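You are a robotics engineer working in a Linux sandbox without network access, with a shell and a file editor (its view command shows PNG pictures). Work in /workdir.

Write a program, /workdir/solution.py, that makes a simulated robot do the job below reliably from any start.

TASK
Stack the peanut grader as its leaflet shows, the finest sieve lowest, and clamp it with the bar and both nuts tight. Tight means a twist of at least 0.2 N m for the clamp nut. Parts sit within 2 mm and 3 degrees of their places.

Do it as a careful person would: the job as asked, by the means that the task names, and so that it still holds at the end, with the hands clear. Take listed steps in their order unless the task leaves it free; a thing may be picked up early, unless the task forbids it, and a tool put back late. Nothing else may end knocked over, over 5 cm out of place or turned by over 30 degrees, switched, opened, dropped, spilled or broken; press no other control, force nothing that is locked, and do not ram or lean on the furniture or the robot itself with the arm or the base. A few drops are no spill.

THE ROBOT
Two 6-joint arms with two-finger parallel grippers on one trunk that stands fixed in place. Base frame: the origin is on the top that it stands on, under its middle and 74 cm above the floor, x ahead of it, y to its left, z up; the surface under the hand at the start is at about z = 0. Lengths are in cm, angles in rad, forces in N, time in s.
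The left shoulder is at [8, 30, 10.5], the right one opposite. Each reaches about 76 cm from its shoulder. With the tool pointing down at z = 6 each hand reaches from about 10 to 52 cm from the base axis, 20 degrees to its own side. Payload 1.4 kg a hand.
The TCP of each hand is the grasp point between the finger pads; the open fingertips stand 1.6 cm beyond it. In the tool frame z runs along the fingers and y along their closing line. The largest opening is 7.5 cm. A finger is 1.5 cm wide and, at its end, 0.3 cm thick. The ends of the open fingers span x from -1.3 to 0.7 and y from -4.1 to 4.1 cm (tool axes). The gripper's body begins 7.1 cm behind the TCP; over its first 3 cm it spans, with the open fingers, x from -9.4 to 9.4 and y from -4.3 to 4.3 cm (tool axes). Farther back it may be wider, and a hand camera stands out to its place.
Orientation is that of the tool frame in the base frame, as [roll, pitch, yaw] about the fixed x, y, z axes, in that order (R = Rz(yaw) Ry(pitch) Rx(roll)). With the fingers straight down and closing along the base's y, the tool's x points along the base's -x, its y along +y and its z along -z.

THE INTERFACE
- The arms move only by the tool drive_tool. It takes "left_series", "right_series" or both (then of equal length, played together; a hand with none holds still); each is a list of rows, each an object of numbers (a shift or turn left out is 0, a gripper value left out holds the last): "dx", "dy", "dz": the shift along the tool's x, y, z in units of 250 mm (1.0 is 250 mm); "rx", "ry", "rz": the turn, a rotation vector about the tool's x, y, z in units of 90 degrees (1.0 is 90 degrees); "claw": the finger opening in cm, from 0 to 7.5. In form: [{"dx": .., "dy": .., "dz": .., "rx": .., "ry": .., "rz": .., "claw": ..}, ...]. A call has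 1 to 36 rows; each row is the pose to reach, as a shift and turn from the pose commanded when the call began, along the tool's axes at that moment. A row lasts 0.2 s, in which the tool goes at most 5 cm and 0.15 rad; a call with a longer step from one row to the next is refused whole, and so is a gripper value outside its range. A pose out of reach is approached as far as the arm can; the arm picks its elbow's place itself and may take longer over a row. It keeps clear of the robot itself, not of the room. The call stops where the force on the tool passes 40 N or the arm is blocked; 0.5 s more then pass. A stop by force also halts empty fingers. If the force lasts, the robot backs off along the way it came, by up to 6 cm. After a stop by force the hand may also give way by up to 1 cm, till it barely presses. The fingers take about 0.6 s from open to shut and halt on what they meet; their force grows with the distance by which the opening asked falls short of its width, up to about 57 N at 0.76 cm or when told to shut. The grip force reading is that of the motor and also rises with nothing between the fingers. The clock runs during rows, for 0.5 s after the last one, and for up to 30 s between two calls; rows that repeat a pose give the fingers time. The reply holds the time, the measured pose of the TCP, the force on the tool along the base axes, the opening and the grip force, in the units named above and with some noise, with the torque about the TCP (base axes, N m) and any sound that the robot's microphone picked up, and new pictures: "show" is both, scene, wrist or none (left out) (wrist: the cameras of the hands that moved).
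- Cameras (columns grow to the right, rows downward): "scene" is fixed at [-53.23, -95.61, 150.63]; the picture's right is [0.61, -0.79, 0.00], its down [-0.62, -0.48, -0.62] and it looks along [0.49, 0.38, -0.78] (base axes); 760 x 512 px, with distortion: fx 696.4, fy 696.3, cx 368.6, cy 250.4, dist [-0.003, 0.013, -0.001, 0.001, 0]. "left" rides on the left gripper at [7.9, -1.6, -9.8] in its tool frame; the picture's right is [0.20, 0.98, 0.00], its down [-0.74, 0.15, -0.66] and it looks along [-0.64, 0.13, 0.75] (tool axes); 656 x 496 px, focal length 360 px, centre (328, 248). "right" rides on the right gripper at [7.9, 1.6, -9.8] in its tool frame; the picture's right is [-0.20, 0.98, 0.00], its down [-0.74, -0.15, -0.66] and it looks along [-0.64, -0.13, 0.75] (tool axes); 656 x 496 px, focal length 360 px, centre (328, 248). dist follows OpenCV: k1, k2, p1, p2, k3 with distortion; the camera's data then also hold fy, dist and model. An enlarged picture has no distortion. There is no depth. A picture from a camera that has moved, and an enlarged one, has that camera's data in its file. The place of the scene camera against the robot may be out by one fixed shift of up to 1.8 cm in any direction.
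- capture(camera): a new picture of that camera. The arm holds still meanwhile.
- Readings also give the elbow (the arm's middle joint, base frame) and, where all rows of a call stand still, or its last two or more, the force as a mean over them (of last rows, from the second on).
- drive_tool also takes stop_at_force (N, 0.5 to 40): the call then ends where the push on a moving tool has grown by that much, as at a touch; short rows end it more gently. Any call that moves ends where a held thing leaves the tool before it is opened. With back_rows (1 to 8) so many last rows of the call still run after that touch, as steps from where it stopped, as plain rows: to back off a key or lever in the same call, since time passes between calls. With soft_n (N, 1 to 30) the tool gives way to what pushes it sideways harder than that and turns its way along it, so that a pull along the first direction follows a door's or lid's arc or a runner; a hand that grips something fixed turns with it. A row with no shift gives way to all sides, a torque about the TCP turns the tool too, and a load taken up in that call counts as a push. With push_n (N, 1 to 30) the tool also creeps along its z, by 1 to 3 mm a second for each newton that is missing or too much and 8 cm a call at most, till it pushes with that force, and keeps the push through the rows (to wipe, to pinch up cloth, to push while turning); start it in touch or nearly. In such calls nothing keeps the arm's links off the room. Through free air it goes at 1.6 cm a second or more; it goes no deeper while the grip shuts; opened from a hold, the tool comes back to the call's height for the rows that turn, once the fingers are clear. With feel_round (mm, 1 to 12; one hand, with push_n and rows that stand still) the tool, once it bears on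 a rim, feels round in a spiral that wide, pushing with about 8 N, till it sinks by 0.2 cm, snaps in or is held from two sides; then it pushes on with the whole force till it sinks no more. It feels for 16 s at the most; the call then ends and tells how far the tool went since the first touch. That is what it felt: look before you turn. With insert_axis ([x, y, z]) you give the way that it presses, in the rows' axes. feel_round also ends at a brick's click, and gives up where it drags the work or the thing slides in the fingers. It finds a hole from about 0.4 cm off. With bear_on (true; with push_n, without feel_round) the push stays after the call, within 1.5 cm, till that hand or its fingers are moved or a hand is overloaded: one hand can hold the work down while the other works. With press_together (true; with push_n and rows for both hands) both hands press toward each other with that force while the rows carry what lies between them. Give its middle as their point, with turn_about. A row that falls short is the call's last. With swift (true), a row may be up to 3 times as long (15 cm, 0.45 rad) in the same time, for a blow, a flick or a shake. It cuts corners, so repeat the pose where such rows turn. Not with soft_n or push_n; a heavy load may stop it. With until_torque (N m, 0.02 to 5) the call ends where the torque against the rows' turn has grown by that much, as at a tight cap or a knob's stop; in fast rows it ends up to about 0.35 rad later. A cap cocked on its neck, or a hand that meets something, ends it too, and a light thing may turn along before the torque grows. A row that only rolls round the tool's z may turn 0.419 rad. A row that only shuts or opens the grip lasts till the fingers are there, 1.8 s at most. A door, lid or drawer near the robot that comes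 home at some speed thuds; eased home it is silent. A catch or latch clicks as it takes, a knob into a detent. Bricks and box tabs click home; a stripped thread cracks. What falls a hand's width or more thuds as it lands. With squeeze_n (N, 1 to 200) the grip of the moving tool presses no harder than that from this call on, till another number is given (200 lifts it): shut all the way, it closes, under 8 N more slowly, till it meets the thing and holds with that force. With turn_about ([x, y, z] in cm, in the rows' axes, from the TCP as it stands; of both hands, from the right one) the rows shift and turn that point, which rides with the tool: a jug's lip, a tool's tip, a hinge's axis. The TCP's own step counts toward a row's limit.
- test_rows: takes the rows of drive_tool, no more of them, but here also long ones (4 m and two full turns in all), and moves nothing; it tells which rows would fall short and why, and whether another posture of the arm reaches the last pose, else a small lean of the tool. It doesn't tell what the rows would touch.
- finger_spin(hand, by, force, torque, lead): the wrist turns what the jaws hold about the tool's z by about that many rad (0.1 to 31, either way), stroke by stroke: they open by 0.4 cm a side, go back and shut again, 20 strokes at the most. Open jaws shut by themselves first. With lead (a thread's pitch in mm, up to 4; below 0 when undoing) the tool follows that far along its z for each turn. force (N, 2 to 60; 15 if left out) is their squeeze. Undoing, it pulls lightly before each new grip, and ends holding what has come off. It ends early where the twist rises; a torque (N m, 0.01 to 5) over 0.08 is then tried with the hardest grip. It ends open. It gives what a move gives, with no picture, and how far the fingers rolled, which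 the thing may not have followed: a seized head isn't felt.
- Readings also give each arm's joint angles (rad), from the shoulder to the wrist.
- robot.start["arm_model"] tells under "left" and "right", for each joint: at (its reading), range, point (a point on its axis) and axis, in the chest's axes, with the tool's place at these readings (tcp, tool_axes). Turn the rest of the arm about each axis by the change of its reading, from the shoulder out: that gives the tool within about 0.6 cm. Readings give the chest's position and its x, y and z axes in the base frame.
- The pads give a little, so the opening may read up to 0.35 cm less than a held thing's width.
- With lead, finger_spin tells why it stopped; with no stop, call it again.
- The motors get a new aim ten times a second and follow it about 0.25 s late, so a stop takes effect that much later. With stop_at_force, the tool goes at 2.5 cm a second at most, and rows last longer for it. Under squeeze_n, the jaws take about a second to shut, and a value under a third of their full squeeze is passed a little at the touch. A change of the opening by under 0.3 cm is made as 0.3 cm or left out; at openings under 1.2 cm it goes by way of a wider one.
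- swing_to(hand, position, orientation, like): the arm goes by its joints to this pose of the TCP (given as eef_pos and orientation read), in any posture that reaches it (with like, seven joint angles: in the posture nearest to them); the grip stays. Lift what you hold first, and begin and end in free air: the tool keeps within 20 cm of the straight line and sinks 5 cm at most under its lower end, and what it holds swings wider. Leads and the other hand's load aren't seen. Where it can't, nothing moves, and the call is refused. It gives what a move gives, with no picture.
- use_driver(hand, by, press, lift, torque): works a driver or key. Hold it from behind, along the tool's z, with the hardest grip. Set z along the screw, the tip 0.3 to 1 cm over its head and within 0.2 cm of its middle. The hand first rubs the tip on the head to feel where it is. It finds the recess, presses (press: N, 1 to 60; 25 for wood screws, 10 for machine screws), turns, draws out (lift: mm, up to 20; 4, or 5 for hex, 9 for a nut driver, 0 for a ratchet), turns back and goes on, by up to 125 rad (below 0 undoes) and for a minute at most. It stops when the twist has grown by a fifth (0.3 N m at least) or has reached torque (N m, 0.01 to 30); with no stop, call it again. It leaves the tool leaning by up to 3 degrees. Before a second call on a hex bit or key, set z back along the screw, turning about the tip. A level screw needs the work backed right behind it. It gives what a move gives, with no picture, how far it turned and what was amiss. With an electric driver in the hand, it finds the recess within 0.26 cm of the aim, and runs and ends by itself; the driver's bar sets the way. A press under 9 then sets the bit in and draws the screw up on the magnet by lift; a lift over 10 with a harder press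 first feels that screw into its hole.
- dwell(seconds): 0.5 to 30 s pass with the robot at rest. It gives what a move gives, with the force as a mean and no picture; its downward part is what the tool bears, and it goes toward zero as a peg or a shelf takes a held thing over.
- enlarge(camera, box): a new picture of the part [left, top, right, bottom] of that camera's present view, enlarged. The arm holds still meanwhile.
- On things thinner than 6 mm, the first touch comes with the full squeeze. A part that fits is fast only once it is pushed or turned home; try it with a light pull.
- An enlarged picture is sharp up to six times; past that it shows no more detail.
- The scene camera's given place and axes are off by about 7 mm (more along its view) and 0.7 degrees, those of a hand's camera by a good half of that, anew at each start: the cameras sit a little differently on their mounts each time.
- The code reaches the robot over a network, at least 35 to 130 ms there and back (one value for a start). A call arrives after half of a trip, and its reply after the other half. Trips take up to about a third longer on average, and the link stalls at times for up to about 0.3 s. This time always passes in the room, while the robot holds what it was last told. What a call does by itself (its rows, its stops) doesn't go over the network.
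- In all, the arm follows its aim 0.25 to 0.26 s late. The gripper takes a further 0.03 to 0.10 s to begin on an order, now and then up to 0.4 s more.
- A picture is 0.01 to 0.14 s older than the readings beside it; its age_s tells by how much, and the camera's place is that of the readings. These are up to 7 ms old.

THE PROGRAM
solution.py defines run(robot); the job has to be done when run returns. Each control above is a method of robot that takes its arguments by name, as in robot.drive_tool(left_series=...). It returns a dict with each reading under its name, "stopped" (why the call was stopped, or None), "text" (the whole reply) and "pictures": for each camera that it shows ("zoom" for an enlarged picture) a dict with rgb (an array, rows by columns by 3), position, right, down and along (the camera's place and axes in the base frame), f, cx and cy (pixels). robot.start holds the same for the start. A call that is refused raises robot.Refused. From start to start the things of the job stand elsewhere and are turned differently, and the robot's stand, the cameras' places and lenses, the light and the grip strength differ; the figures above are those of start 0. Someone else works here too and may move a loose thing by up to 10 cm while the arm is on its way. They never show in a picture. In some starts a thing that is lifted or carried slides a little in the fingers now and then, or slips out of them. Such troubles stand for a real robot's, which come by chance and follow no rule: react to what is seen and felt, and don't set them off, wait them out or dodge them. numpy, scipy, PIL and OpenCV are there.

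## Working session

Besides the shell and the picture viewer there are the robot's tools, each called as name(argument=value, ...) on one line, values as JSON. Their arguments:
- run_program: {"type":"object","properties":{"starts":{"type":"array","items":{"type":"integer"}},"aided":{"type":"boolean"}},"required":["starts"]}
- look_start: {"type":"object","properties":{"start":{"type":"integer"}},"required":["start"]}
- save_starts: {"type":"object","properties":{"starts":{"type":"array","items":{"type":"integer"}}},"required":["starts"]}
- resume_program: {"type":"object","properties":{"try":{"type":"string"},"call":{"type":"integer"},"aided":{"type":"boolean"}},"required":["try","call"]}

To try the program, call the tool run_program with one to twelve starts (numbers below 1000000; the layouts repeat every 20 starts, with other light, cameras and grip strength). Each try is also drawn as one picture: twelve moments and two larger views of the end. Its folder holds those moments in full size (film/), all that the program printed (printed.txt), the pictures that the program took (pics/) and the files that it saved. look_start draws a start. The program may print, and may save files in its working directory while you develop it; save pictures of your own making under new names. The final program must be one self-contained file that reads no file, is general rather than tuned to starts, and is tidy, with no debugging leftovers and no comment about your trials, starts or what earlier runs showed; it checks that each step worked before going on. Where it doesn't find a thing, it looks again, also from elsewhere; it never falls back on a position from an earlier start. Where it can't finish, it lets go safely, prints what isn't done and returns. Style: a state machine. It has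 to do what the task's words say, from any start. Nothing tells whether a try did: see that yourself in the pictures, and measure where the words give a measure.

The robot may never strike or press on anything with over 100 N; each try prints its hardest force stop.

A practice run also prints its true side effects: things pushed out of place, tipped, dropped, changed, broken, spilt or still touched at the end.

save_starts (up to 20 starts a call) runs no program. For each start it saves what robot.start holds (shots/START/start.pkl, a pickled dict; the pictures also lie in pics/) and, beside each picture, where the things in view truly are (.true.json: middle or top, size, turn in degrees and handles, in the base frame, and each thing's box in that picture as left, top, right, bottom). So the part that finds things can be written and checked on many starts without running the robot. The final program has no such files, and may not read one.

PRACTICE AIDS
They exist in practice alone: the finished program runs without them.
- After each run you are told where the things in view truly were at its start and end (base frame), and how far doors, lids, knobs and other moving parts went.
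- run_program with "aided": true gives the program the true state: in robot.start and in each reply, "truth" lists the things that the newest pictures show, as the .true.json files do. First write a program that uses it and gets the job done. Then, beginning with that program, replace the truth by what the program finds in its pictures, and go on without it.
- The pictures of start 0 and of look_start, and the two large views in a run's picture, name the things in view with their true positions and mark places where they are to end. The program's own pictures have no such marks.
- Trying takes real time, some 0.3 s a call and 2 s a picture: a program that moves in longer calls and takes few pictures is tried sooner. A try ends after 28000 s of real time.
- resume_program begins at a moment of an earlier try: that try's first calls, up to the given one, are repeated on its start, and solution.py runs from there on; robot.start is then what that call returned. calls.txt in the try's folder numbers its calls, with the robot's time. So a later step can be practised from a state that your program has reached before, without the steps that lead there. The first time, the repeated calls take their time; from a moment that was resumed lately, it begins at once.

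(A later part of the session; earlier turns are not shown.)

```bash
cd /workdir; sed -n 291,540p src/80_job.py; cat src/90_run.py; cat lib/dev.py; cat lib/lg.sh
```

```text
        self.travel(arm, shifted(self.target, shifts[0]), 2.0)
        if not plan.final and plan.goal[2, 3] < SHOULDER / 2:
            return self.set_down
        self.sight(sure=False)
        if plan.final and plan.name in STACK:
            arm.follow(through(arm.tool, shifted(self.target, shifts[:-1]), 2.0))
        return self.align

    def gap(self):
        """How far above its goal the load first meets something."""
        if not self.plan.final:
            return 0.0
        return SKIRT if self.name in STACK else POST_TOP - self.plan.goal[2, 3]

    def align(self):
        """Hover just above the goal till the picture shows the part square over it, or the bar beside it."""
        arm, name = self.plan.arm, self.name
        on_studs = self.plan.final and name not in STACK
        hover = (self.gap() + 0.35) * UP + (on_studs and name == "bar") * beside(arm.hand, self.target)
        tolerance = 0.07 if on_studs and name in NUTS else 0.12
        for attempt in range(7):
            error = self.sight() + np.r_[hover, 0, 0, 0]
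            if norm(error[:2]) < tolerance + 0.015 * attempt and abs(error[2]) < 0.25 and norm(error[3:]) < 1.2 * DEG:
                break
            arm.line(shifted(self.target, hover), 0.6)
            arm.settle(shifted(self.target, hover), 0.04, 4)
        return self.lower if not on_studs else self.thread if name == "bar" else self.start_nut

    def lower(self):
        """Bring the part down onto its seat and check that it got there."""
        arm = self.plan.arm
        arm.line(shifted(self.target, -0.3 * UP), 0.3, free=False)
        self.eyes.calibration.loosen(0.05, 0.3 * DEG)
        error = self.sight()
        if error[2] > -0.25:
            return self.release
        return self.try_again(error)

    def try_again(self, error):
        """Lift a part that did not go in clear of its seat."""
        self.note_setback()
        rise = self.gap() + 0.5 + error[2] + SHAPES[self.name].radius * norm(error[3:5])
        self.plan.arm.line(shifted(self.plan.arm.tool, max(rise, 0.5) * UP), 0.5)
        return self.align

    def thread(self):
        """Move the bar over the studs and let it down in steps, as long as both its ends follow."""
        arm, gap = self.plan.arm, self.gap()
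        for _ in range(3):
            arm.line(shifted(self.target, (gap + 0.35) * UP), 0.6)
            arm.settle(shifted(self.target, (gap + 0.35) * UP), 0.04, 5)
            error = self.sight(sure=False)
            if norm(error[:2]) + POST_X * abs(error[5]) < 0.13:
                break
        self.eyes.calibration.loosen(0.05, 0.3 * DEG)
        for height in (gap - 0.55, gap - 1.1, 0.6, 0.0):
            arm.line(shifted(self.target, height * UP), 0.2, free=False)
            error = self.sight(sure=False)
            if POST_X * norm(error[3:5]) - error[2] > max(height, 0.2) + 0.4:
                return self.try_again(error)
        return self.release

    def set_down(self):
        self.plan.arm.line(shifted(self.target, -0.4 * UP), 0.6, free=False)
        return self.release

    def let_go(self, arm):
        """Open the fingers and lift them off the part."""
        arm.relax()
        arm.open(release_opening(self.name))
        if arm.load is not None:
            self.world.things[arm.load.name], arm.load = arm.tool @ arm.load.frame, None
        arm.line(shifted(arm.tool, 3.0 * UP), 1.0)

    def release(self):
        """Let go and check how the part sits."""
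        world, plan, name, arm = self.world, self.plan, self.name, self.plan.arm
        self.let_go(arm)
        shot = arm.look()
        if not plan.final:
            if slant(plan.goal) > 0.01:
                self.note_setback()
                world.things[name] = flat(*centre_of(name, world.things[name])[:2], BOARD_TOP)
            self.last_seen = world.things[name][:3, 3]
            return self.reach if self.eyes.measure(name, shot) else self.find
        expected = inverse(world.things["stand"]) @ world.things[name]
        seat = plan.goal @ flat(0, 0, (expected[2, 3] - NUT_SEAT) * (name in NUTS), bearing(expected[:3, 0]))
        stand = self.eyes.learn_stand(shot)
        found = None if stand is None else self.eyes.placed(name, shot, stand, seat)
        if found is None:
            raise Trouble(f"the {name} is not where it was put")
        error = offset(seat, found)
        if norm(error[:2]) > 0.35 or abs(error[2]) > 0.25 or slant(found) > (10 if name in NUTS else 2.3) * DEG:
            world.things[name] = world.things["stand"] @ found
            self.note_setback()
            return self.reach
        world.things[name] = world.things["stand"] @ flat(*found[:2, 3], seat[2, 3], bearing(found[:3, 0]))
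        world.built.append(name)
        return self.choose

    def note_setback(self):
        self.setbacks[self.name] = self.setbacks.get(self.name, 0) + 1
        if self.setbacks[self.name] > MOST_SETBACKS:
            raise Trouble(f"the {self.name} gave too much trouble")

    # ----- the nuts

    def start_nut(self):
        """Press the nut onto the stud's tip and, if it sinks onto it, give it its first stroke."""
        arm, stroke = self.plan.arm, self.spin.stroke
        pressed = shifted(self.target, (self.gap() - 0.6) * UP)
        turning = orbit(pressed, self.target @ arm.load.frame, np.arange(0, stroke.last - stroke.first, -4 * DEG))
        arm.line(pressed, 0.2, free=False)
        arm.follow(turning[:4], free=False)
        self.eyes.calibration.loosen(0.05, 0.3 * DEG)
        error = self.sight()
        if -error[2] > self.gap() - 0.17 or norm(error[:2]) > 0.3:
            return self.try_again(error)
        arm.follow(turning[4:], free=False)
        return self.release

    def see_nut(self, arm):
        """The nut's pose on its stud as this hand's camera shows it; a nut that has come off is a trouble."""
        world, name = self.world, self.name
        shot = arm.look()
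        stand = self.eyes.learn_stand(shot)
        if stand is None:
            raise Trouble("the stand is out of sight")
        x, _, height = apply(inverse(world.things["stand"]), world.things[name][:3, 3])
        found = self.eyes.placed(name, shot, stand, flat(np.sign(x) * POST_X, 0, height))
        if found is None or norm(found[:2, 3] - [np.sign(x) * POST_X, 0]) > 0.5:
            world.built.remove(name)
            raise Trouble(f"the {name} is not on its stud")
        seat = flat(np.sign(x) * POST_X, 0, max(NUT_SEAT, found[2, 3]))
        world.things[name] = world.things["stand"] @ seat
        return stand @ seat

    def take_nut(self):
        """Bring the open fingers round the nut and go through a stroke with them, to learn its idle twist."""
        world = self.world
        self.park_both()
        stroke = best_stroke(world, world.arms.values(), LEANS[3:9], world.things[self.name])
        arm = stroke.arm
        arm.open(release_opening(self.name))
        self.travel(arm, shifted(stroke.tools(world.things[self.name])[0], 2.5 * UP), 2.0)
        arm.follow(through(arm.tool, shifted(stroke.tools(self.see_nut(arm))[0], np.outer([2, 0], UP)), 0.8))
        at_first = self.see_nut(arm)
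        arm.follow(stroke.tools(at_first))
        idle = arm.twist
        at_last = self.see_nut(arm)
        self.spin = Spin(stroke, idle, at_first, at_last[:3, 3] - at_first[:3, 3])
        arm.follow(stroke.tools(at_first)[::-1])
        return self.turn_nut

    def turn_nut(self):
        """One stroke. Near the seat it goes in pieces, with a harder grip after each slip, till the twist is enough."""
        spin, arm = self.spin, self.spin.stroke.arm
        self.strokes, spin.count = self.strokes + 1, spin.count + 1
        if self.strokes > MOST_STROKES:
            self.trouble = f"the {self.name} does not get tight"
            return self.finish
        if spin.count % 3 == 0:
            spin.nut = self.see_nut(arm)
        standing, tools = self.world.things[self.name][2, 3] - BOARD_TOP - NUT_SEAT, spin.stroke.tools(spin.nut)
        tools = shifted(tools, np.outer(np.linspace(0, 1, len(tools)), spin.drift))
        pressed = shifted(tools, -min(0.45, 0.15 + 0.03 * spin.count) * (standing > 0.6) * UP)
        arm.settle(tools[0], 0.15, 3)
        tight, done = False, 0
        while done < len(tools) and not tight:
            if done == 0 or 0 < spin.slips < len(NUT_SQUEEZES):
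                arm.shut(NUT_SQUEEZES[min(spin.slips, len(NUT_SQUEEZES) - 1)])
            if not self.holds(arm):
                raise Trouble(f"the fingers missed the {self.name}")
            piece = pressed[done:] if standing > 0.25 else pressed[done:done + 3]
            arm.follow(piece, free=False)
            done, twist = done + len(piece), arm.twist - spin.idle
            spin.slips += twist > SLIP_TWIST
            tight = twist > (TIGHT_TWIST if spin.slips < len(NUT_SQUEEZES) + 3 else LEAST_TWIST)
        arm.relax()
        arm.open(release_opening(self.name))
        self.eyes.calibration.loosen(0.03, 0.2 * DEG)
        if not tight:
            arm.follow(tools[::-1])
            return self.turn_nut
        self.see_nut(arm)
        if self.world.things[self.name][2, 3] - BOARD_TOP - NUT_SEAT > 0.2:
            raise Trouble(f"the {self.name} binds above its seat")
        self.tight.append(self.name)
        arm.line(shifted(arm.tool, 2.5 * UP))
        return self.choose

    # ----- troubles, and the end

    def recover(self):
        """After a trouble, go on with what is still held, or clear the hands and look for the part anew."""
        self.troubles += 1
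        if self.troubles > MOST_TROUBLES:
            return self.finish if self.troubles < MOST_TROUBLES + 3 else self.report
        if not self.calibrated:
            return self.calibrate if "stand" in self.world.things else self.survey
        self.eyes.calibration.loosen(0.3, 2 * DEG)
        for arm in self.world.arms.values():
            if arm.load is not None and self.holds(arm) and self.eyes.in_hand(arm, arm.look()):
                self.rise(arm)
                return self.carry
            if arm.load is not None:
                self.last_seen, arm.load = (arm.tool @ arm.load.frame)[:3, 3], None
                arm.open(release_opening(self.name))
                self.rise(arm)
                return self.find
        for arm in self.world.arms.values():
            if self.name is not None and not self.is_parked(arm):
                arm.open(release_opening(self.name))
                self.rise(arm)
        if self.name not in self.world.built and self.name in self.world.things:
            self.last_seen = self.world.things.pop(self.name)[:3, 3]
        return self.choose

    def rise(self, arm):
        """Lift the hand by as much as there is room for."""
        tools = shifted(arm.tool, np.outer(np.arange(0, 4.1, 0.5), UP))
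        rooms = self.world.clearance(arm, tools, arm.opening, arm.load)
        count = np.argmin(np.r_[rooms >= min(rooms[0] - 0.3, 0.5), False])
        arm.follow(tools[:count:2], free=False)

    def finish(self):
        """Put down whatever is still held and take the hands clear."""
        for arm in self.world.arms.values():
            if arm.load is not None:
                name, hold = arm.load.name, inverse(arm.load.frame)
                spots = np.array(free_spots(self.world, name, 20))
                tools = (spots[:, None] @ flat(0, 0, 0, np.arange(24) * np.pi / 12) @ hold).reshape(-1, 4, 4)
                tool = tools[self.world.clearance(arm, shifted(tools, 2.5 * UP), arm.opening, arm.load).argmax()]
                self.travel(arm, shifted(tool, 2.5 * UP), 2.0)
                arm.line(shifted(tool, -0.3 * UP), 0.6, free=False)
                self.let_go(arm)
        self.park_both()
        return self.report

    def report(self):
        undone = [f"the {name} is not in its place" for name in PARTS if name not in self.world.built]
        undone += [f"the {name} is not tight" for name in NUTS if name not in self.tight]
        print(f"Not done ({self.trouble}): {'; '.join(undone)}." if undone else "The grader is stacked and clamped.")
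def run(robot):
    Job(robot).work()
import sys,time,pickle,copy,traceback; sys.path.insert(0,'/workdir'); sys.path.insert(0,'/workdir/lib')
import main as m; from main import *
from feas import from_truth
np.set_printoptions(precision=2,suppress=True,linewidth=200)
STD=('t:','stops so far','left_','right_','chest','head pan','right joints allow','left joints allow')
LOG=None
def log(*a):
    global LOG
    if LOG is None: LOG=open('log.txt','w')
    print(*a,file=LOG,flush=True)
class Tap:
    def __init__(s,robot): s.r=robot; s.n=0; s.start=robot.start; s.Refused=robot.Refused; s.truth=robot.start.get('truth'); s.t=0
    def __getattr__(s,k):
        f=getattr(s.r,k)
        def g(**a):
            r=f(**a); s.n+=1; x=[l for l in r['text'].split('\n') if not l.startswith(STD) and l.strip() and 'picture' not in l]; s.truth=r.pop('truth',None) or s.truth; s.t=r.get('t',s.t)
            if k not in('capture','enlarge') and (x or r['stopped']): log(f'      [{s.n} {k}]',r['stopped'],' | '.join(x)[:300])
            return r
        return g
SHOTS=[]
def extra(shot):
    a=getattr(shot,'arm',None)
    return a and dict(command=None if a.command is None else joints_for(a.hand,a.command),reply={k:v for k,v in a.reply.items() if k.startswith(a.hand)},mount=a.mount,given=a.given_mount,offsets=a.offsets,load=a.load and (a.load.name,a.load.frame))
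def install(tap):
    init=Shot.__init__
    def shot_init(s,p,c,g):
        init(s,p,c,g); s.id=len(SHOTS); s.call=tap.n; s.truth=tap.truth; SHOTS.append(None)
    Shot.__init__=shot_init
    loc=m.locate
    def locate_(shot,scene,names,cov,frame=None,shapes=SHAPES):
        f=loc(shot,scene,names,cov,frame,shapes); f.shot=shot.id
        if SHOTS[shot.id] is None:
            SHOTS[shot.id]=1; pickle.dump(dict(jpg=cv2.imencode('.png',shot.rgb)[1],f=shot.focal,c=shot.centre+.5,gains=shot.gains,free=np.packbits(shot.free),hand=getattr(getattr(shot,'arm',None),'hand','scene'),truth=shot.truth,call=shot.call,joints=getattr(shot,'joints',None),extra=extra(shot)),open(f's{shot.id}.pkl','wb'))
        pickle.dump((shot.id,shot.camera,dict(scene),list(names),cov,frame,None if shapes is SHAPES else shapes,copy.copy(f)),open('fits.pkl','ab')); locate_.n+=1
        log(f'        fit {locate_.n-1} s{shot.id} {names[0]}{"+" if len(names)>1 else ""} ev {f.evidence:.2f} m {f.matched:.2f} seen {f.seen:.2f} step {f.step[:3]} {f.step[3:]/DEG}')
        return f
    locate_.n=0; m.locate=locate_
def errors(job,tap,names=None):
    if not tap.truth: return ''
    L=from_truth(tap.truth); out=[]
    for n,T in job.world.things.items():
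        if names and n not in names: continue
        c=[L[k] for k in (NUTS if n in NUTS else [n]) if k in L]
        if c:
            e=min((T[:3,3]-x[:3,3] for x in c),key=norm); out.append(f'{n} {e}')
    return ' '.join(out)
def true_rel(tap,name):
    """true pose of a part in the true stand's axes"""
    if not tap.truth: return ''
    L=from_truth(tap.truth)
    c=[k for k in (NUTS if name in NUTS else [name]) if k in L]
    if 'stand' in L: tap.stand=L['stand']
    if not c or not hasattr(tap,'stand'): return ''
    k=max(c,key=lambda k:L[k][2,3]); return f'TRUE {apply(inverse(tap.stand),L[k][:3,3])} tilt {slant(L[k])/DEG:.0f}'
def snapshot(job):
    w=job.world
    return dict(things=dict(w.things),built=list(w.built),state=job.eyes.calibration.state.copy(),cov=job.eyes.calibration.covariance.copy(),scene=job.eyes.scene_camera,sg=job.eyes.scene_gains,
      arms={h:dict(lag=a.lag.copy(),command=a.command,load=a.load,gains=a.gains,given_mount=a.given_mount) for h,a in w.arms.items()},tight=list(job.tight),name=job.name,pictures={k:dict(p,rgb=p['rgb'] if k=='scene' else p['rgb'][::8,::8]) for k,p in job.robot.start['pictures'].items()})
MOVES=[]; T0=time.time()
def instrument(tap,stop=None):
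    def wrapm(cls,n,post):
        f=getattr(cls,n)
        def g(s,*a,**k):
            r=f(s,*a,**k); post(s,r,*a); return r
        g.__name__=n; setattr(cls,n,g)
    wrapm(Job,'sight',lambda s,r:log(f'    sight [{tap.n}] {r[:3]} {r[3:]/DEG} load {s.plan.arm.load.frame[:3,3]} F {s.plan.arm.reply[s.plan.arm.hand+"_wrist_force"]} {true_rel(tap,s.name)}'))
    wrapm(Eyes,'placed',lambda s,r,n,*a:log(f'    placed [{tap.n}] {n}',None if r is None else f'{r[:3,3]} tilt {slant(r)/DEG:.1f}',true_rel(tap,n)))
    wrapm(Arm,'shut',lambda s,r,*a:log(f'    shut [{tap.n}] {s.opening}'))
    pt=m.plan_transfer
    def pt_(*a,f=pt):
        p=f(*a); log(f'    plan {p.name} {p.arm.hand} lean {p.lean/DEG:.0f} side {p.side} pick {p.heading/DEG:.0f} place {to_params(p.goal@p.hold)[3:5]/DEG} final {p.final} goal {p.goal[:3,3]} slant {slant(p.goal)/DEG:.0f}'); return p
    m.plan_transfer=pt_; pr=m.plan_righting; m.plan_righting=lambda *a:pt_(*a,f=pr)
    bs=m.best_stroke
    def bs_(*a):
        r=bs(*a); log(f'    stroke {r.arm.hand} lean {r.lean/DEG:.0f} {r.first/DEG:.0f}..{r.last/DEG:.0f} merit {r.merit:.1f}'); return r
    m.best_stroke=bs_
    ro=World.route
    def ro_(s,arm,goal,want):
        try: return ro(s,arm,goal,want)
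        except Trouble:
            pickle.dump((s.things,s.built,{h:(a.tool,a.offsets,a.mount,a.opening,a.load) for h,a in s.arms.items()},arm.hand,goal,want),open(f'route{tap.n}.pkl','wb')); raise
    World.route=ro_
    fo=Arm.follow
    def fo_(s,t,free=True):
        fo(s,t,free)
        if not free and len(t)<=3 and s.opening<2.9 and s.load is None: log(f'    piece [{tap.n}] twist {s.twist} F {s.reply[s.hand+"_wrist_force"]} grip {s.reply[s.hand+"_grasp_force"]} lag {offset(s.tool,t[-1])[:3]} {offset(s.tool,t[-1])[5]/DEG:.1f}')
    Arm.follow=fo_
    rl=Arm.relax
    def rl_(s):
        log(f'    relax [{tap.n}] twist {s.twist} F {s.reply[s.hand+"_wrist_force"]} grip {s.reply[s.hand+"_grasp_force"]}'); rl(s)
    Arm.relax=rl_
    wrapm(Job,'take_nut',lambda s,r:log(f'    idle {s.spin.idle} drift {s.spin.drift}'))
    sd=Arm.send; se=Arm.settle
    def sd_(s,c,*a,**k):
        q0=s.joints; sd(s,c,*a,**k); MOVES.append((tap.n,s.hand,q0,joints_for(s.hand,np.asarray(c)),s.joints,getattr(s,'aim',None)))
    def se_(s,goal,*a):
        s.aim=joints_for(s.hand,goal)-s.offsets; n=tap.n; e0=offset(s.tool,goal); se(s,goal,*a); s.aim=None; e=offset(s.tool,goal)
        log(f'        settle {tap.n-n} calls {e0[:3]} -> {e[:3]} {e[3:]/DEG}')
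    Arm.send=sd_; Arm.settle=se_
def drive(robot,stop=lambda job,name:False,resume=None):
    tap=Tap(robot)
    if resume: tap.start=dict(robot.start,pictures=pickle.load(open(resume,'rb')).get('pictures') or pickle.load(open('/workdir/shots/19/start.pkl','rb'))['pictures'])
    install(tap); instrument(tap); job=Job(tap); st=job.survey; seq=[]
    if resume:
        S=pickle.load(open(resume,'rb')); w=job.world; w.things=S['things']; w.built=S['built']; job.tight=S['tight']; c=job.eyes.calibration; c.state=S['state']; c.covariance=S['cov']
        job.eyes.scene_camera=S['scene']; job.calibrated=True; job.eyes.scene_gains=S['sg']
        for h,a in w.arms.items(): a.__dict__.update(S['arms'][h])
        for n in ['stand']+w.built:
            T=w.things[n]; w.things[n]=flat(*T[:2,3],BOARD_TOP+PLATE_TOP+NESTING*STACK.index(n) if n in STACK else T[2,3],bearing(T[:3,0]))
        c.publish(); st=job.choose
    try:
      while st is not None:
        nm=st.__name__
        if nm=='choose': pickle.dump(snapshot(job),open(f'snap{tap.n}.pkl','wb'))
        if stop(job,nm): break
        log(f'{nm} {job.name} [{tap.n}] t={tap.t:.0f} cpu={time.process_time():.0f} real={time.time()-T0:.0f}'); seq.append((nm,job.name))
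        try: st=st()
        except (Trouble,tap.Refused) as e:
            log('  TROUBLE',e); print(f'[{tap.n}] {nm}: {e}'); job.trouble,st=e,job.recover
        if nm=='take_stock': log('  ',errors(job,tap),'MISSING',[n for n in PARTS if n not in job.world.things])
    except Exception: traceback.print_exc(file=sys.stdout); log(traceback.format_exc())
    pickle.dump(MOVES,open('moves.pkl','wb'))
    print('built',len(job.world.built),'tight',len(job.tight),'setbacks',job.setbacks,'calls',tap.n,'t',tap.t,f'cpu {time.process_time():.0f}')
    return job
#!/bin/bash
# lg.sh RUN : the log without fit lines
grep -v "^        fit" /workdir/runs/$1*/log.txt | cut -c1-${W:-165}
```

```bash
cd /workdir; ls runs; lib/lg.sh 023 | head -150; head -40 runs/023*/calls.txt | cut -c1-200
```

```text
002_start9
003_start4
004_start4
005_start9
006_start4
007_start4
008_start19
008_start4
009_start4
010_start4
011_start4
012_start26
012_start4
012_start5
013_start0
013_start15
013_start4
014_start4
015_start4
016_start4
017_start4
018_start19
019_start19
020_start19
021_start19
022_start19
023_start19
choose None [0] t=0 cpu=0 real=196
take_nut first nut [0] t=0 cpu=0 real=196
    stroke left lean 35 10..-80 merit 7.9
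    placed [3] first nut [-6.93 -0.09 19.95] tilt 1.1 TRUE [-7.    0.   19.85] tilt 0
    placed [5] first nut [-6.92 -0.1  19.97] tilt 0.8 TRUE [-7.    0.   19.85] tilt 0
    placed [7] first nut [-6.94 -0.03 19.99] tilt 0.7 TRUE [-7.    0.   19.85] tilt 0
    idle 0.11 drift [-0.06 -0.06 -0.1 ]
turn_nut first nut [8] t=607 cpu=2 real=215
        settle 0 calls [-0.03  0.08  0.12] -> [-0.03  0.08  0.12] [ 0.09 -0.14  0.32]
    shut [9] 2.6
    relax [10] twist 0.12 F [-6.2, 0.9, 0.3] grip 27.9
turn_nut first nut [13] t=620 cpu=2 real=247
        settle 1 calls [ 0.08 -0.   -0.13] -> [-0.02  0.    0.14] [ 0.01 -0.26 -0.09]
    shut [15] 2.6
    relax [16] twist 0.12 F [-6.5, 0.9, -6.5] grip 27.6
turn_nut first nut [19] t=632 cpu=2 real=282
    placed [20] first nut [-6.86 -0.11 19.9 ] tilt 1.0 TRUE [-7.    0.   19.85] tilt 0
        settle 1 calls [-0.12 -0.21 -0.14] -> [ 0.05 -0.05 -0.02] [ 0.14 -0.01 -0.36]
    shut [22] 2.59
    relax [23] twist 0.14 F [-5.0, 1.7, -0.1] grip 28.1
turn_nut first nut [26] t=646 cpu=2 real=314
        settle 0 calls [0.   0.05 0.08] -> [0.   0.05 0.08] [0.03 0.13 0.15]
    shut [27] 2.59
    relax [28] twist 0.1 F [-5.6, 1.5, 0.2] grip 28.1
turn_nut first nut [31] t=658 cpu=2 real=343
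        settle 0 calls [-0.   -0.08  0.02] -> [-0.   -0.08  0.02] [ 0.11 -0.08 -0.34]
    shut [32] 2.59
    relax [33] twist 0.08 F [-6.1, 2.5, -0.2] grip 28.2
turn_nut first nut [36] t=671 cpu=2 real=375
    placed [37] first nut [-6.82 -0.1  19.81] tilt 1.0 TRUE [-7.    0.   19.75] tilt 0
        settle 2 calls [-0.06  0.07 -0.22] -> [-0.    0.03  0.06] [-0.12  0.01 -0.16]
    shut [40] 2.59
    relax [41] twist 0.13 F [-5.4, 1.7, 0.3] grip 28.6
turn_nut first nut [44] t=686 cpu=2 real=410
        settle 1 calls [ 0.1  -0.06  0.11] -> [-0.01 -0.   -0.07] [-0.02  0.02 -0.04]
    shut [46] 2.59
    relax [47] twist 0.15 F [-5.9, 2.2, -0.4] grip 28.9
turn_nut first nut [50] t=699 cpu=2 real=443
        settle 0 calls [-0.    0.13 -0.08] -> [-0.    0.13 -0.08] [0.08 0.03 0.19]
    shut [51] 2.59
    relax [52] twist 0.13 F [-6.7, 1.0, 0.0] grip 29.0
turn_nut first nut [55] t=711 cpu=2 real=476
    placed [56] first nut [-6.79 -0.14 19.75] tilt 0.9 TRUE [-7.    0.   19.65] tilt 0
        settle 2 calls [-0.07  0.08 -0.11] -> [-0.04  0.11 -0.01] [-0.15  0.01 -0.07]
    shut [59] 2.6
    relax [60] twist 0.14 F [-7.3, 0.8, 0.0] grip 28.5
turn_nut first nut [63] t=726 cpu=3 real=512
        settle 0 calls [ 0.05 -0.07  0.02] -> [ 0.05 -0.07  0.02] [-0.17 -0.11 -0.17]
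    shut [64] 2.59
    relax [65] twist 0.12 F [-5.3, 1.3, -0.1] grip 28.8
turn_nut first nut [68] t=738 cpu=3 real=547
        settle 0 calls [ 0.06 -0.09 -0.  ] -> [ 0.06 -0.09 -0.  ] [-0.16 -0.13  0.23]
    shut [69] 2.59
    relax [70] twist 0.13 F [-5.4, 0.8, 0.5] grip 28.5
turn_nut first nut [73] t=750 cpu=3 real=579
    placed [74] first nut [-6.76 -0.21 19.69] tilt 1.0 TRUE [-7.    0.   19.55] tilt 0
        settle 2 calls [ 0.16  0.02 -0.05] -> [ 0.08  0.01 -0.01] [ 0.05 -0.06 -0.01]
    shut [77] 2.59
    relax [78] twist 0.13 F [-5.3, 0.5, -0.5] grip 28.5
turn_nut first nut [81] t=765 cpu=3 real=614
        settle 0 calls [-0.11  0.08 -0.06] -> [-0.11  0.08 -0.06] [-0.11  0.03 -0.22]
    shut [82] 2.59
    relax [83] twist 0.12 F [-6.1, 1.0, 0.3] grip 28.2
turn_nut first nut [86] t=777 cpu=3 real=642
        settle 0 calls [ 0.03  0.03 -0.03] -> [ 0.03  0.03 -0.03] [ 0.18  0.02 -0.02]
    shut [87] 2.59
    relax [88] twist 0.11 F [-6.0, 0.5, 0.1] grip 28.5
turn_nut first nut [91] t=790 cpu=3 real=669
    placed [92] first nut [-6.8  -0.11 19.53] tilt 1.2 TRUE [-7.    0.   19.45] tilt 0
        settle 0 calls [-0.04  0.03  0.08] -> [-0.04  0.03  0.08] [-0.2  -0.02  0.1 ]
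    shut [93] 2.59
    relax [94] twist 0.13 F [-6.3, 1.4, -4.0] grip 28.0
turn_nut first nut [97] t=803 cpu=3 real=700
        settle 0 calls [-0.11 -0.03 -0.05] -> [-0.11 -0.03 -0.05] [ 0.19  0.16 -0.06]
    shut [98] 2.59
    relax [99] twist 0.14 F [-6.9, 1.0, 0.1] grip 27.6
turn_nut first nut [102] t=815 cpu=3 real=732
        settle 0 calls [ 0.08 -0.05 -0.1 ] -> [ 0.08 -0.05 -0.1 ] [ 0.01  0.14 -0.02]
    shut [103] 2.59
    relax [104] twist 0.11 F [-6.6, 1.5, -0.1] grip 27.6
turn_nut first nut [107] t=827 cpu=3 real=765
    placed [108] first nut [-6.77 -0.17 19.45] tilt 1.1 TRUE [-7.    0.   19.35] tilt 0
        settle 0 calls [ 0.04  0.08 -0.04] -> [ 0.04  0.08 -0.04] [-0.03 -0.01 -0.11]
    shut [109] 2.59
    relax [110] twist 0.09 F [-4.2, 0.8, -0.2] grip 28.7
turn_nut first nut [113] t=840 cpu=4 real=801
        settle 0 calls [ 0.   -0.08  0.01] -> [ 0.   -0.08  0.01] [-0.   -0.14  0.11]
    shut [114] 2.59
    relax [115] twist 0.14 F [-6.9, 2.0, -0.9] grip 28.5
turn_nut first nut [118] t=853 cpu=4 real=837
        settle 1 calls [-0.18 -0.03 -0.03] -> [-0.    0.04  0.06] [-0.22 -0.04 -0.13]
    shut [120] 2.6
    relax [121] twist 0.15 F [-5.0, 0.5, -0.5] grip 28.1
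turn_nut first nut [124] t=866 cpu=4 real=869
    placed [125] first nut [-6.77 -0.16 19.35] tilt 1.1 TRUE [-7.    0.   19.25] tilt 0
        settle 0 calls [-0.05 -0.05 -0.02] -> [-0.05 -0.05 -0.02] [-0.03 -0.13 -0.36]
    shut [126] 2.59
    piece [127] twist 0.11 F [3.6, -5.2, 4.9] grip 28.7 lag [-0.16  0.12 -0.11] -0.6
    piece [128] twist 0.17 F [4.8, -5.4, 3.6] grip 28.7 lag [-0.14  0.16 -0.12] -0.8
    piece [129] twist 0.21 F [3.3, -3.3, 5.2] grip 29.1 lag [-0.12  0.24 -0.08] -0.7
    piece [130] twist 0.13 F [-5.1, 2.2, 0.1] grip 28.2 lag [-0.13  0.23 -0.02] -0.9
    piece [131] twist 0.14 F [-5.3, 1.5, 0.1] grip 28.7 lag [-0.1   0.24 -0.05] -0.7
    piece [132] twist 0.16 F [-5.1, 0.2, -0.1] grip 28.7 lag [-0.08  0.24 -0.07] -0.8
    relax [132] twist 0.16 F [-5.1, 0.2, -0.1] grip 28.7
turn_nut first nut [135] t=885 cpu=4 real=927
        settle 0 calls [ 0.08 -0.06 -0.05] -> [ 0.08 -0.06 -0.05] [-0.03 -0.09 -0.02]
    shut [136] 2.59
    piece [137] twist 0.15 F [4.4, -4.2, 4.7] grip 28.1 lag [-0.04  0.12 -0.14] -0.8
    piece [138] twist 0.12 F [3.5, -4.6, 4.1] grip 28.4 lag [-0.07  0.13 -0.17] -0.4
    piece [139] twist 0.12 F [4.1, -3.1, 5.6] grip 28.2 lag [-0.1   0.16 -0.09] -0.5
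    piece [140] twist 0.13 F [-4.9, 1.3, 0.6] grip 28.0 lag [-0.08  0.15 -0.07] -0.8
    piece [141] twist 0.14 F [-5.3, 1.4, 0.0] grip 28.0 lag [-0.08  0.16 -0.08] -0.9
    piece [142] twist 0.11 F [-5.9, 1.9, 0.3] grip 27.9 lag [-0.06  0.14 -0.07] -0.5
    relax [142] twist 0.11 F [-5.9, 1.9, 0.3] grip 27.9
turn_nut first nut [145] t=902 cpu=4 real=988
        settle 1 calls [-0.04 -0.08  0.13] -> [-0.04 -0.04 -0.12] [ 0.15  0.24 -0.07]
    shut [147] 2.59
    piece [148] twist 0.13 F [5.1, -5.3, 4.7] grip 28.2 lag [-0.16  0.11 -0.15] -0.8
    piece [149] twist 0.12 F [6.0, -4.1, 4.0] grip 27.8 lag [-0.15  0.2  -0.13] -0.9
    piece [150] twist 0.11 F [3.0, -2.3, 5.3] grip 28.0 lag [-0.15  0.22 -0.08] -0.8
    piece [151] twist 0.15 F [-5.9, 2.0, 0.5] grip 28.4 lag [-0.14  0.24 -0.05] -0.9
    piece [152] twist 0.16 F [-5.9, 0.1, 0.0] grip 27.7 lag [-0.1   0.24 -0.06] -0.8
    piece [153] twist 0.21 F [-4.8, 0.4, 0.4] grip 27.9 lag [-0.09  0.21 -0.05] -0.6
    relax [153] twist 0.21 F [-4.8, 0.4, 0.4] grip 27.9
turn_nut first nut [156] t=920 cpu=4 real=1053
    placed [157] first nut [-6.87 -0.22 19.29] tilt 0.9 TRUE [-7.    0.   19.15] tilt 0
        settle 1 calls [ 0.16 -0.16 -0.18] -> [ 0.06 -0.04 -0.02] [-0.05 -0.05 -0.01]
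    shut [159] 2.59
    piece [160] twist 0.47 F [4.3, -6.5, 5.0] grip 28.6 lag [-0.08  0.03 -0.09] -1.8
    shut [161] 2.59
    piece [162] twist 0.46 F [5.1, -6.6, 3.8] grip 39.4 lag [-0.18  0.12 -0.09] -1.8
    shut [163] 2.65
    piece [164] twist 0.6 F [2.6, -4.9, 5.7] grip 54.9 lag [-0.27  0.23 -0.08] -2.2
    relax [164] twist 0.6 F [2.6, -4.9, 5.7] grip 54.9
    placed [167] first nut [-6.96 -0.19 19.3 ] tilt 1.2 TRUE [-7.    0.   19.15] tilt 0
choose first nut [168] t=935 cpu=5 real=1108
reach second nut [170] t=940 cpu=5 real=1113
    plan second nut right lean 35 side 0.0 pick 65 place [60. 35.] final True goal [37.07 -6.44 20.4 ] slant 0
grasp second nut [173] t=950 cpu=6 real=1119
        settle 0 calls [-0.09 -0.03  0.02] -> [-0.09 -0.03  0.02] [0.11 0.2  0.43]
    shut [177] 2.62
carry second nut [179] t=959 cpu=6 real=1134
    stroke right lean 35 75..0 merit 7.5
    sight [181] [ 0.07  0.04 -3.06] [ 0.11 -0.16  1.5 ] load [ 0.77 -0.03  1.96] F [-7.2, -3.3, -7.4] TRUE [ 6.9  -0.1  22.15] tilt 0
align second nut [181] t=964 cpu=7 real=1142
    sight [182] [ 0.07  0.03 -3.06] [ 0.08 -0.18  1.53] load [ 0.78 -0.03  1.95] F [-6.6, -3.4, -5.7] TRUE [ 6.9  -0.1  22.15] tilt 0
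        settle 4 calls [0.   0.13 0.37] -> [-0.07  0.13  0.24] [ 0.12 -0.28  0.24]
    sight [188] [ 0.01 -0.02 -1.13] [ 1.01 -0.6  -0.1 ] load [ 0.74 -0.03  1.98] F [6.8, 3.9, 4.9] TRUE [ 6.8   0.   20.25] tilt 0
        settle 4 calls [0.01 0.28 0.35] -> [-0.06  0.01 -0.  ] [0.   0.14 0.01]
    sight [194] [-0.18  0.19 -1.44] [-0.42  0.43  0.32] load [ 0.74 -0.03  1.97] F [2.3, 0.6, 0.7] TRUE [ 7.1   0.1  20.55] tilt 0
1 2.0 s swing_to
2 3.4 s drive_tool
3 7.2 s drive_tool
4 8.0 s swing_to
5 9.6 s drive_tool
6 13.9 s drive_tool
7 14.0 s enlarge
8 14.1 s enlarge
9 14.2 s enlarge
10 14.3 s enlarge
11 17.8 s drive_tool
12 22.7 s drive_tool
13 23.5 s drive_tool
14 27.0 s drive_tool
15 27.8 s drive_tool
16 30.5 s drive_tool
17 31.3 s drive_tool
18 35.7 s drive_tool
19 36.5 s drive_tool
20 41.7 s drive_tool
21 47.0 s drive_tool
22 47.8 s drive_tool
23 51.2 s drive_tool
24 52.0 s drive_tool
25 55.0 s drive_tool
26 55.8 s drive_tool
27 58.6 s drive_tool
28 59.4 s drive_tool
29 66.1 s drive_tool
30 66.3 s enlarge
31 66.4 s enlarge
32 66.5 s enlarge
33 66.7 s enlarge
34 76.7 s enlarge
35 78.9 s drive_tool
36 84.2 s drive_tool
37 85.0 s drive_tool
38 86.7 s drive_tool
39 87.7 s drive_tool
40 88.5 s drive_tool
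```

```bash
cd /workdir; lib/lg.sh 018 | grep -E "^[a-z]" | head -90; ps aux --sort=-%cpu | head -8 | cut -c1-200
```

```text
survey None [0] t=0 cpu=0
calibrate None [10] t=14 cpu=4
take_stock None [28] t=59 cpu=9
choose None [33] t=66 cpu=19
reach pan [34] t=66 cpu=20
grasp pan [37] t=85 cpu=21
carry pan [44] t=94 cpu=21
align pan [47] t=102 cpu=22
lower pan [57] t=113 cpu=23
release pan [59] t=116 cpu=23
choose pan [63] t=120 cpu=23
reach blue [64] t=120 cpu=23
find blue [68] t=134 cpu=26
reach blue [73] t=138 cpu=27
grasp blue [75] t=145 cpu=28
carry blue [81] t=153 cpu=28
align blue [84] t=162 cpu=30
lower blue [103] t=182 cpu=31
release blue [105] t=185 cpu=31
choose blue [109] t=189 cpu=31
reach green [110] t=189 cpu=31
grasp green [114] t=204 cpu=33
carry green [120] t=212 cpu=34
set_down green [121] t=216 cpu=34
release green [122] t=218 cpu=34
reach green [126] t=223 cpu=35
grasp green [129] t=228 cpu=36
carry green [135] t=236 cpu=36
align green [138] t=244 cpu=37
lower green [151] t=258 cpu=38
release green [153] t=261 cpu=38
choose green [157] t=265 cpu=38
reach yellow [158] t=265 cpu=38
grasp yellow [161] t=272 cpu=40
carry yellow [168] t=281 cpu=40
align yellow [171] t=289 cpu=41
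lower yellow [178] t=296 cpu=42
release yellow [180] t=299 cpu=42
choose yellow [184] t=304 cpu=42
reach red [185] t=304 cpu=42
grasp red [189] t=318 cpu=44
carry red [197] t=328 cpu=45
set_down red [198] t=330 cpu=45
release red [199] t=332 cpu=45
reach red [203] t=337 cpu=45
grasp red [206] t=341 cpu=46
carry red [212] t=349 cpu=46
align red [215] t=358 cpu=48
lower red [240] t=384 cpu=49
release red [242] t=387 cpu=49
choose red [246] t=391 cpu=49
reach lid [247] t=391 cpu=49
grasp lid [251] t=404 cpu=51
carry lid [259] t=415 cpu=51
set_down lid [260] t=418 cpu=52
release lid [261] t=420 cpu=52
reach lid [265] t=425 cpu=52
grasp lid [268] t=429 cpu=52
carry lid [274] t=437 cpu=53
align lid [277] t=445 cpu=54
lower lid [284] t=452 cpu=54
release lid [286] t=455 cpu=55
choose lid [290] t=460 cpu=55
reach bar [291] t=460 cpu=55
recover bar [292] t=462 cpu=56
choose bar [293] t=465 cpu=56
find bar [294] t=465 cpu=56
recover bar [294] t=465 cpu=57
choose bar [295] t=468 cpu=57
find bar [296] t=468 cpu=57
reach bar [302] t=476 cpu=60
grasp bar [304] t=486 cpu=61
carry bar [310] t=494 cpu=61
recover bar [310] t=494 cpu=62
carry bar [312] t=499 cpu=62
align bar [315] t=505 cpu=63
recover bar [316] t=506 cpu=64
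carry bar [318] t=509 cpu=64
align bar [321] t=512 cpu=65
recover bar [322] t=513 cpu=65
carry bar [324] t=516 cpu=65
align bar [327] t=520 cpu=66
recover bar [328] t=521 cpu=66
carry bar [330] t=524 cpu=67
align bar [333] t=528 cpu=67
recover bar [334] t=528 cpu=68
USER       PID %CPU %MEM    VSZ   RSS TTY      STAT START   TIME COMMAND
root      4092  0.1  0.0      0     0 ?        I    21:27   0:16 [kdamond.0]
root         1  0.1  0.3  65396 13468 ?        S<Ll 12:38   1:11 /process_api --firecracker-init --addr 0.0.0.0:2024 --max-ws-buffer-size 32768 --block-local-connections --log-vsock-port 5002 --contro
root      5488  0.0  0.0      0     0 ?        I    23:53   0:00 [kworker/0:1-virtio_vsock]
root      5431  0.0  0.0      0     0 ?        I    23:14   0:00 [kworker/1:1-virtio_vsock]
root      4206  0.0  0.0      0     0 ?        I    21:32   0:00 [kworker/0:2-cgroup_pidlist_destroy]
root        41  0.0  0.0      0     0 ?        S    12:38   0:01 [kcompactd0]
```

```bash
cd /workdir/runs; for d in 012* 013* 008* 017* 018* 022* 023*; do echo $d; ls -l --time-style=full-iso -tr $d | awk 'NR==2||NR==3{print $7,$9}'; ls -l --time-style=full-iso -tr $d | tail -2| awk '{print $7,$9}'; done; ls 023_start19 | grep -v "^s[0-9]" ; du -sh /workdir/runs; df -h /workdir | tail -1
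```

```text
012_start26
00:00:00.000000000 film.png
00:00:00.000000000 calls.txt
14:55:52.000014540 log.pkl
14:55:58.145774721 film
012_start4
00:00:00.000000000 film.png
00:00:00.000000000 calls.txt
14:56:03.161184633 log.pkl
14:56:09.345775193 film
012_start5
00:00:00.000000000 film.png
00:00:00.000000000 calls.txt
14:55:52.856642453 log.pkl
14:55:58.561774738 film
013_start0
00:00:00.000000000 film.png
00:00:00.000000000 calls.txt
18:41:18.518344987 printed.txt
18:41:23.250345187 film
013_start15
00:00:00.000000000 film.png
00:00:00.000000000 calls.txt
18:41:21.226345102 printed.txt
18:41:25.850345297 film
013_start4
00:00:00.000000000 film.png
00:00:00.000000000 calls.txt
18:41:23.598345202 printed.txt
18:41:28.362345403 film
008_start19
00:00:00.000000000 film.png
00:00:00.000000000 calls.txt
14:15:32.309672403 log.pkl
14:15:38.289672655 film
008_start4
00:00:00.000000000 film.png
00:00:00.000000000 calls.txt
14:15:40.701672757 log.pkl
14:15:52.381673250 film
017_start4
00:00:00.000000000 film.png
00:00:00.000000000 calls.txt
21:52:26.679567745 z.pkl
21:52:43.174829391 film
018_start19
00:00:00.000000000 film.png
00:00:00.000000000 calls.txt
22:02:39.294854534 log.txt
22:03:02.158855499 film
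022_start19
00:00:00.000000000 film.png
00:00:00.000000000 calls.txt
23:07:08.919669401 moves.pkl
23:07:38.219018985 film
023_start19
00:00:00.000000000 film.png
00:00:00.000000000 calls.txt
23:53:22.687717743 moves.pkl
23:53:52.527136000 film
calls.txt
film
film.png
fits.pkl
log.txt
moves.pkl
pics
printed.txt
snap0.pkl
snap168.pkl
snap243.pkl
snap436.pkl
solution.py
914M	/workdir/runs
/dev/vda        252G  2.5G   79G   3% /
```

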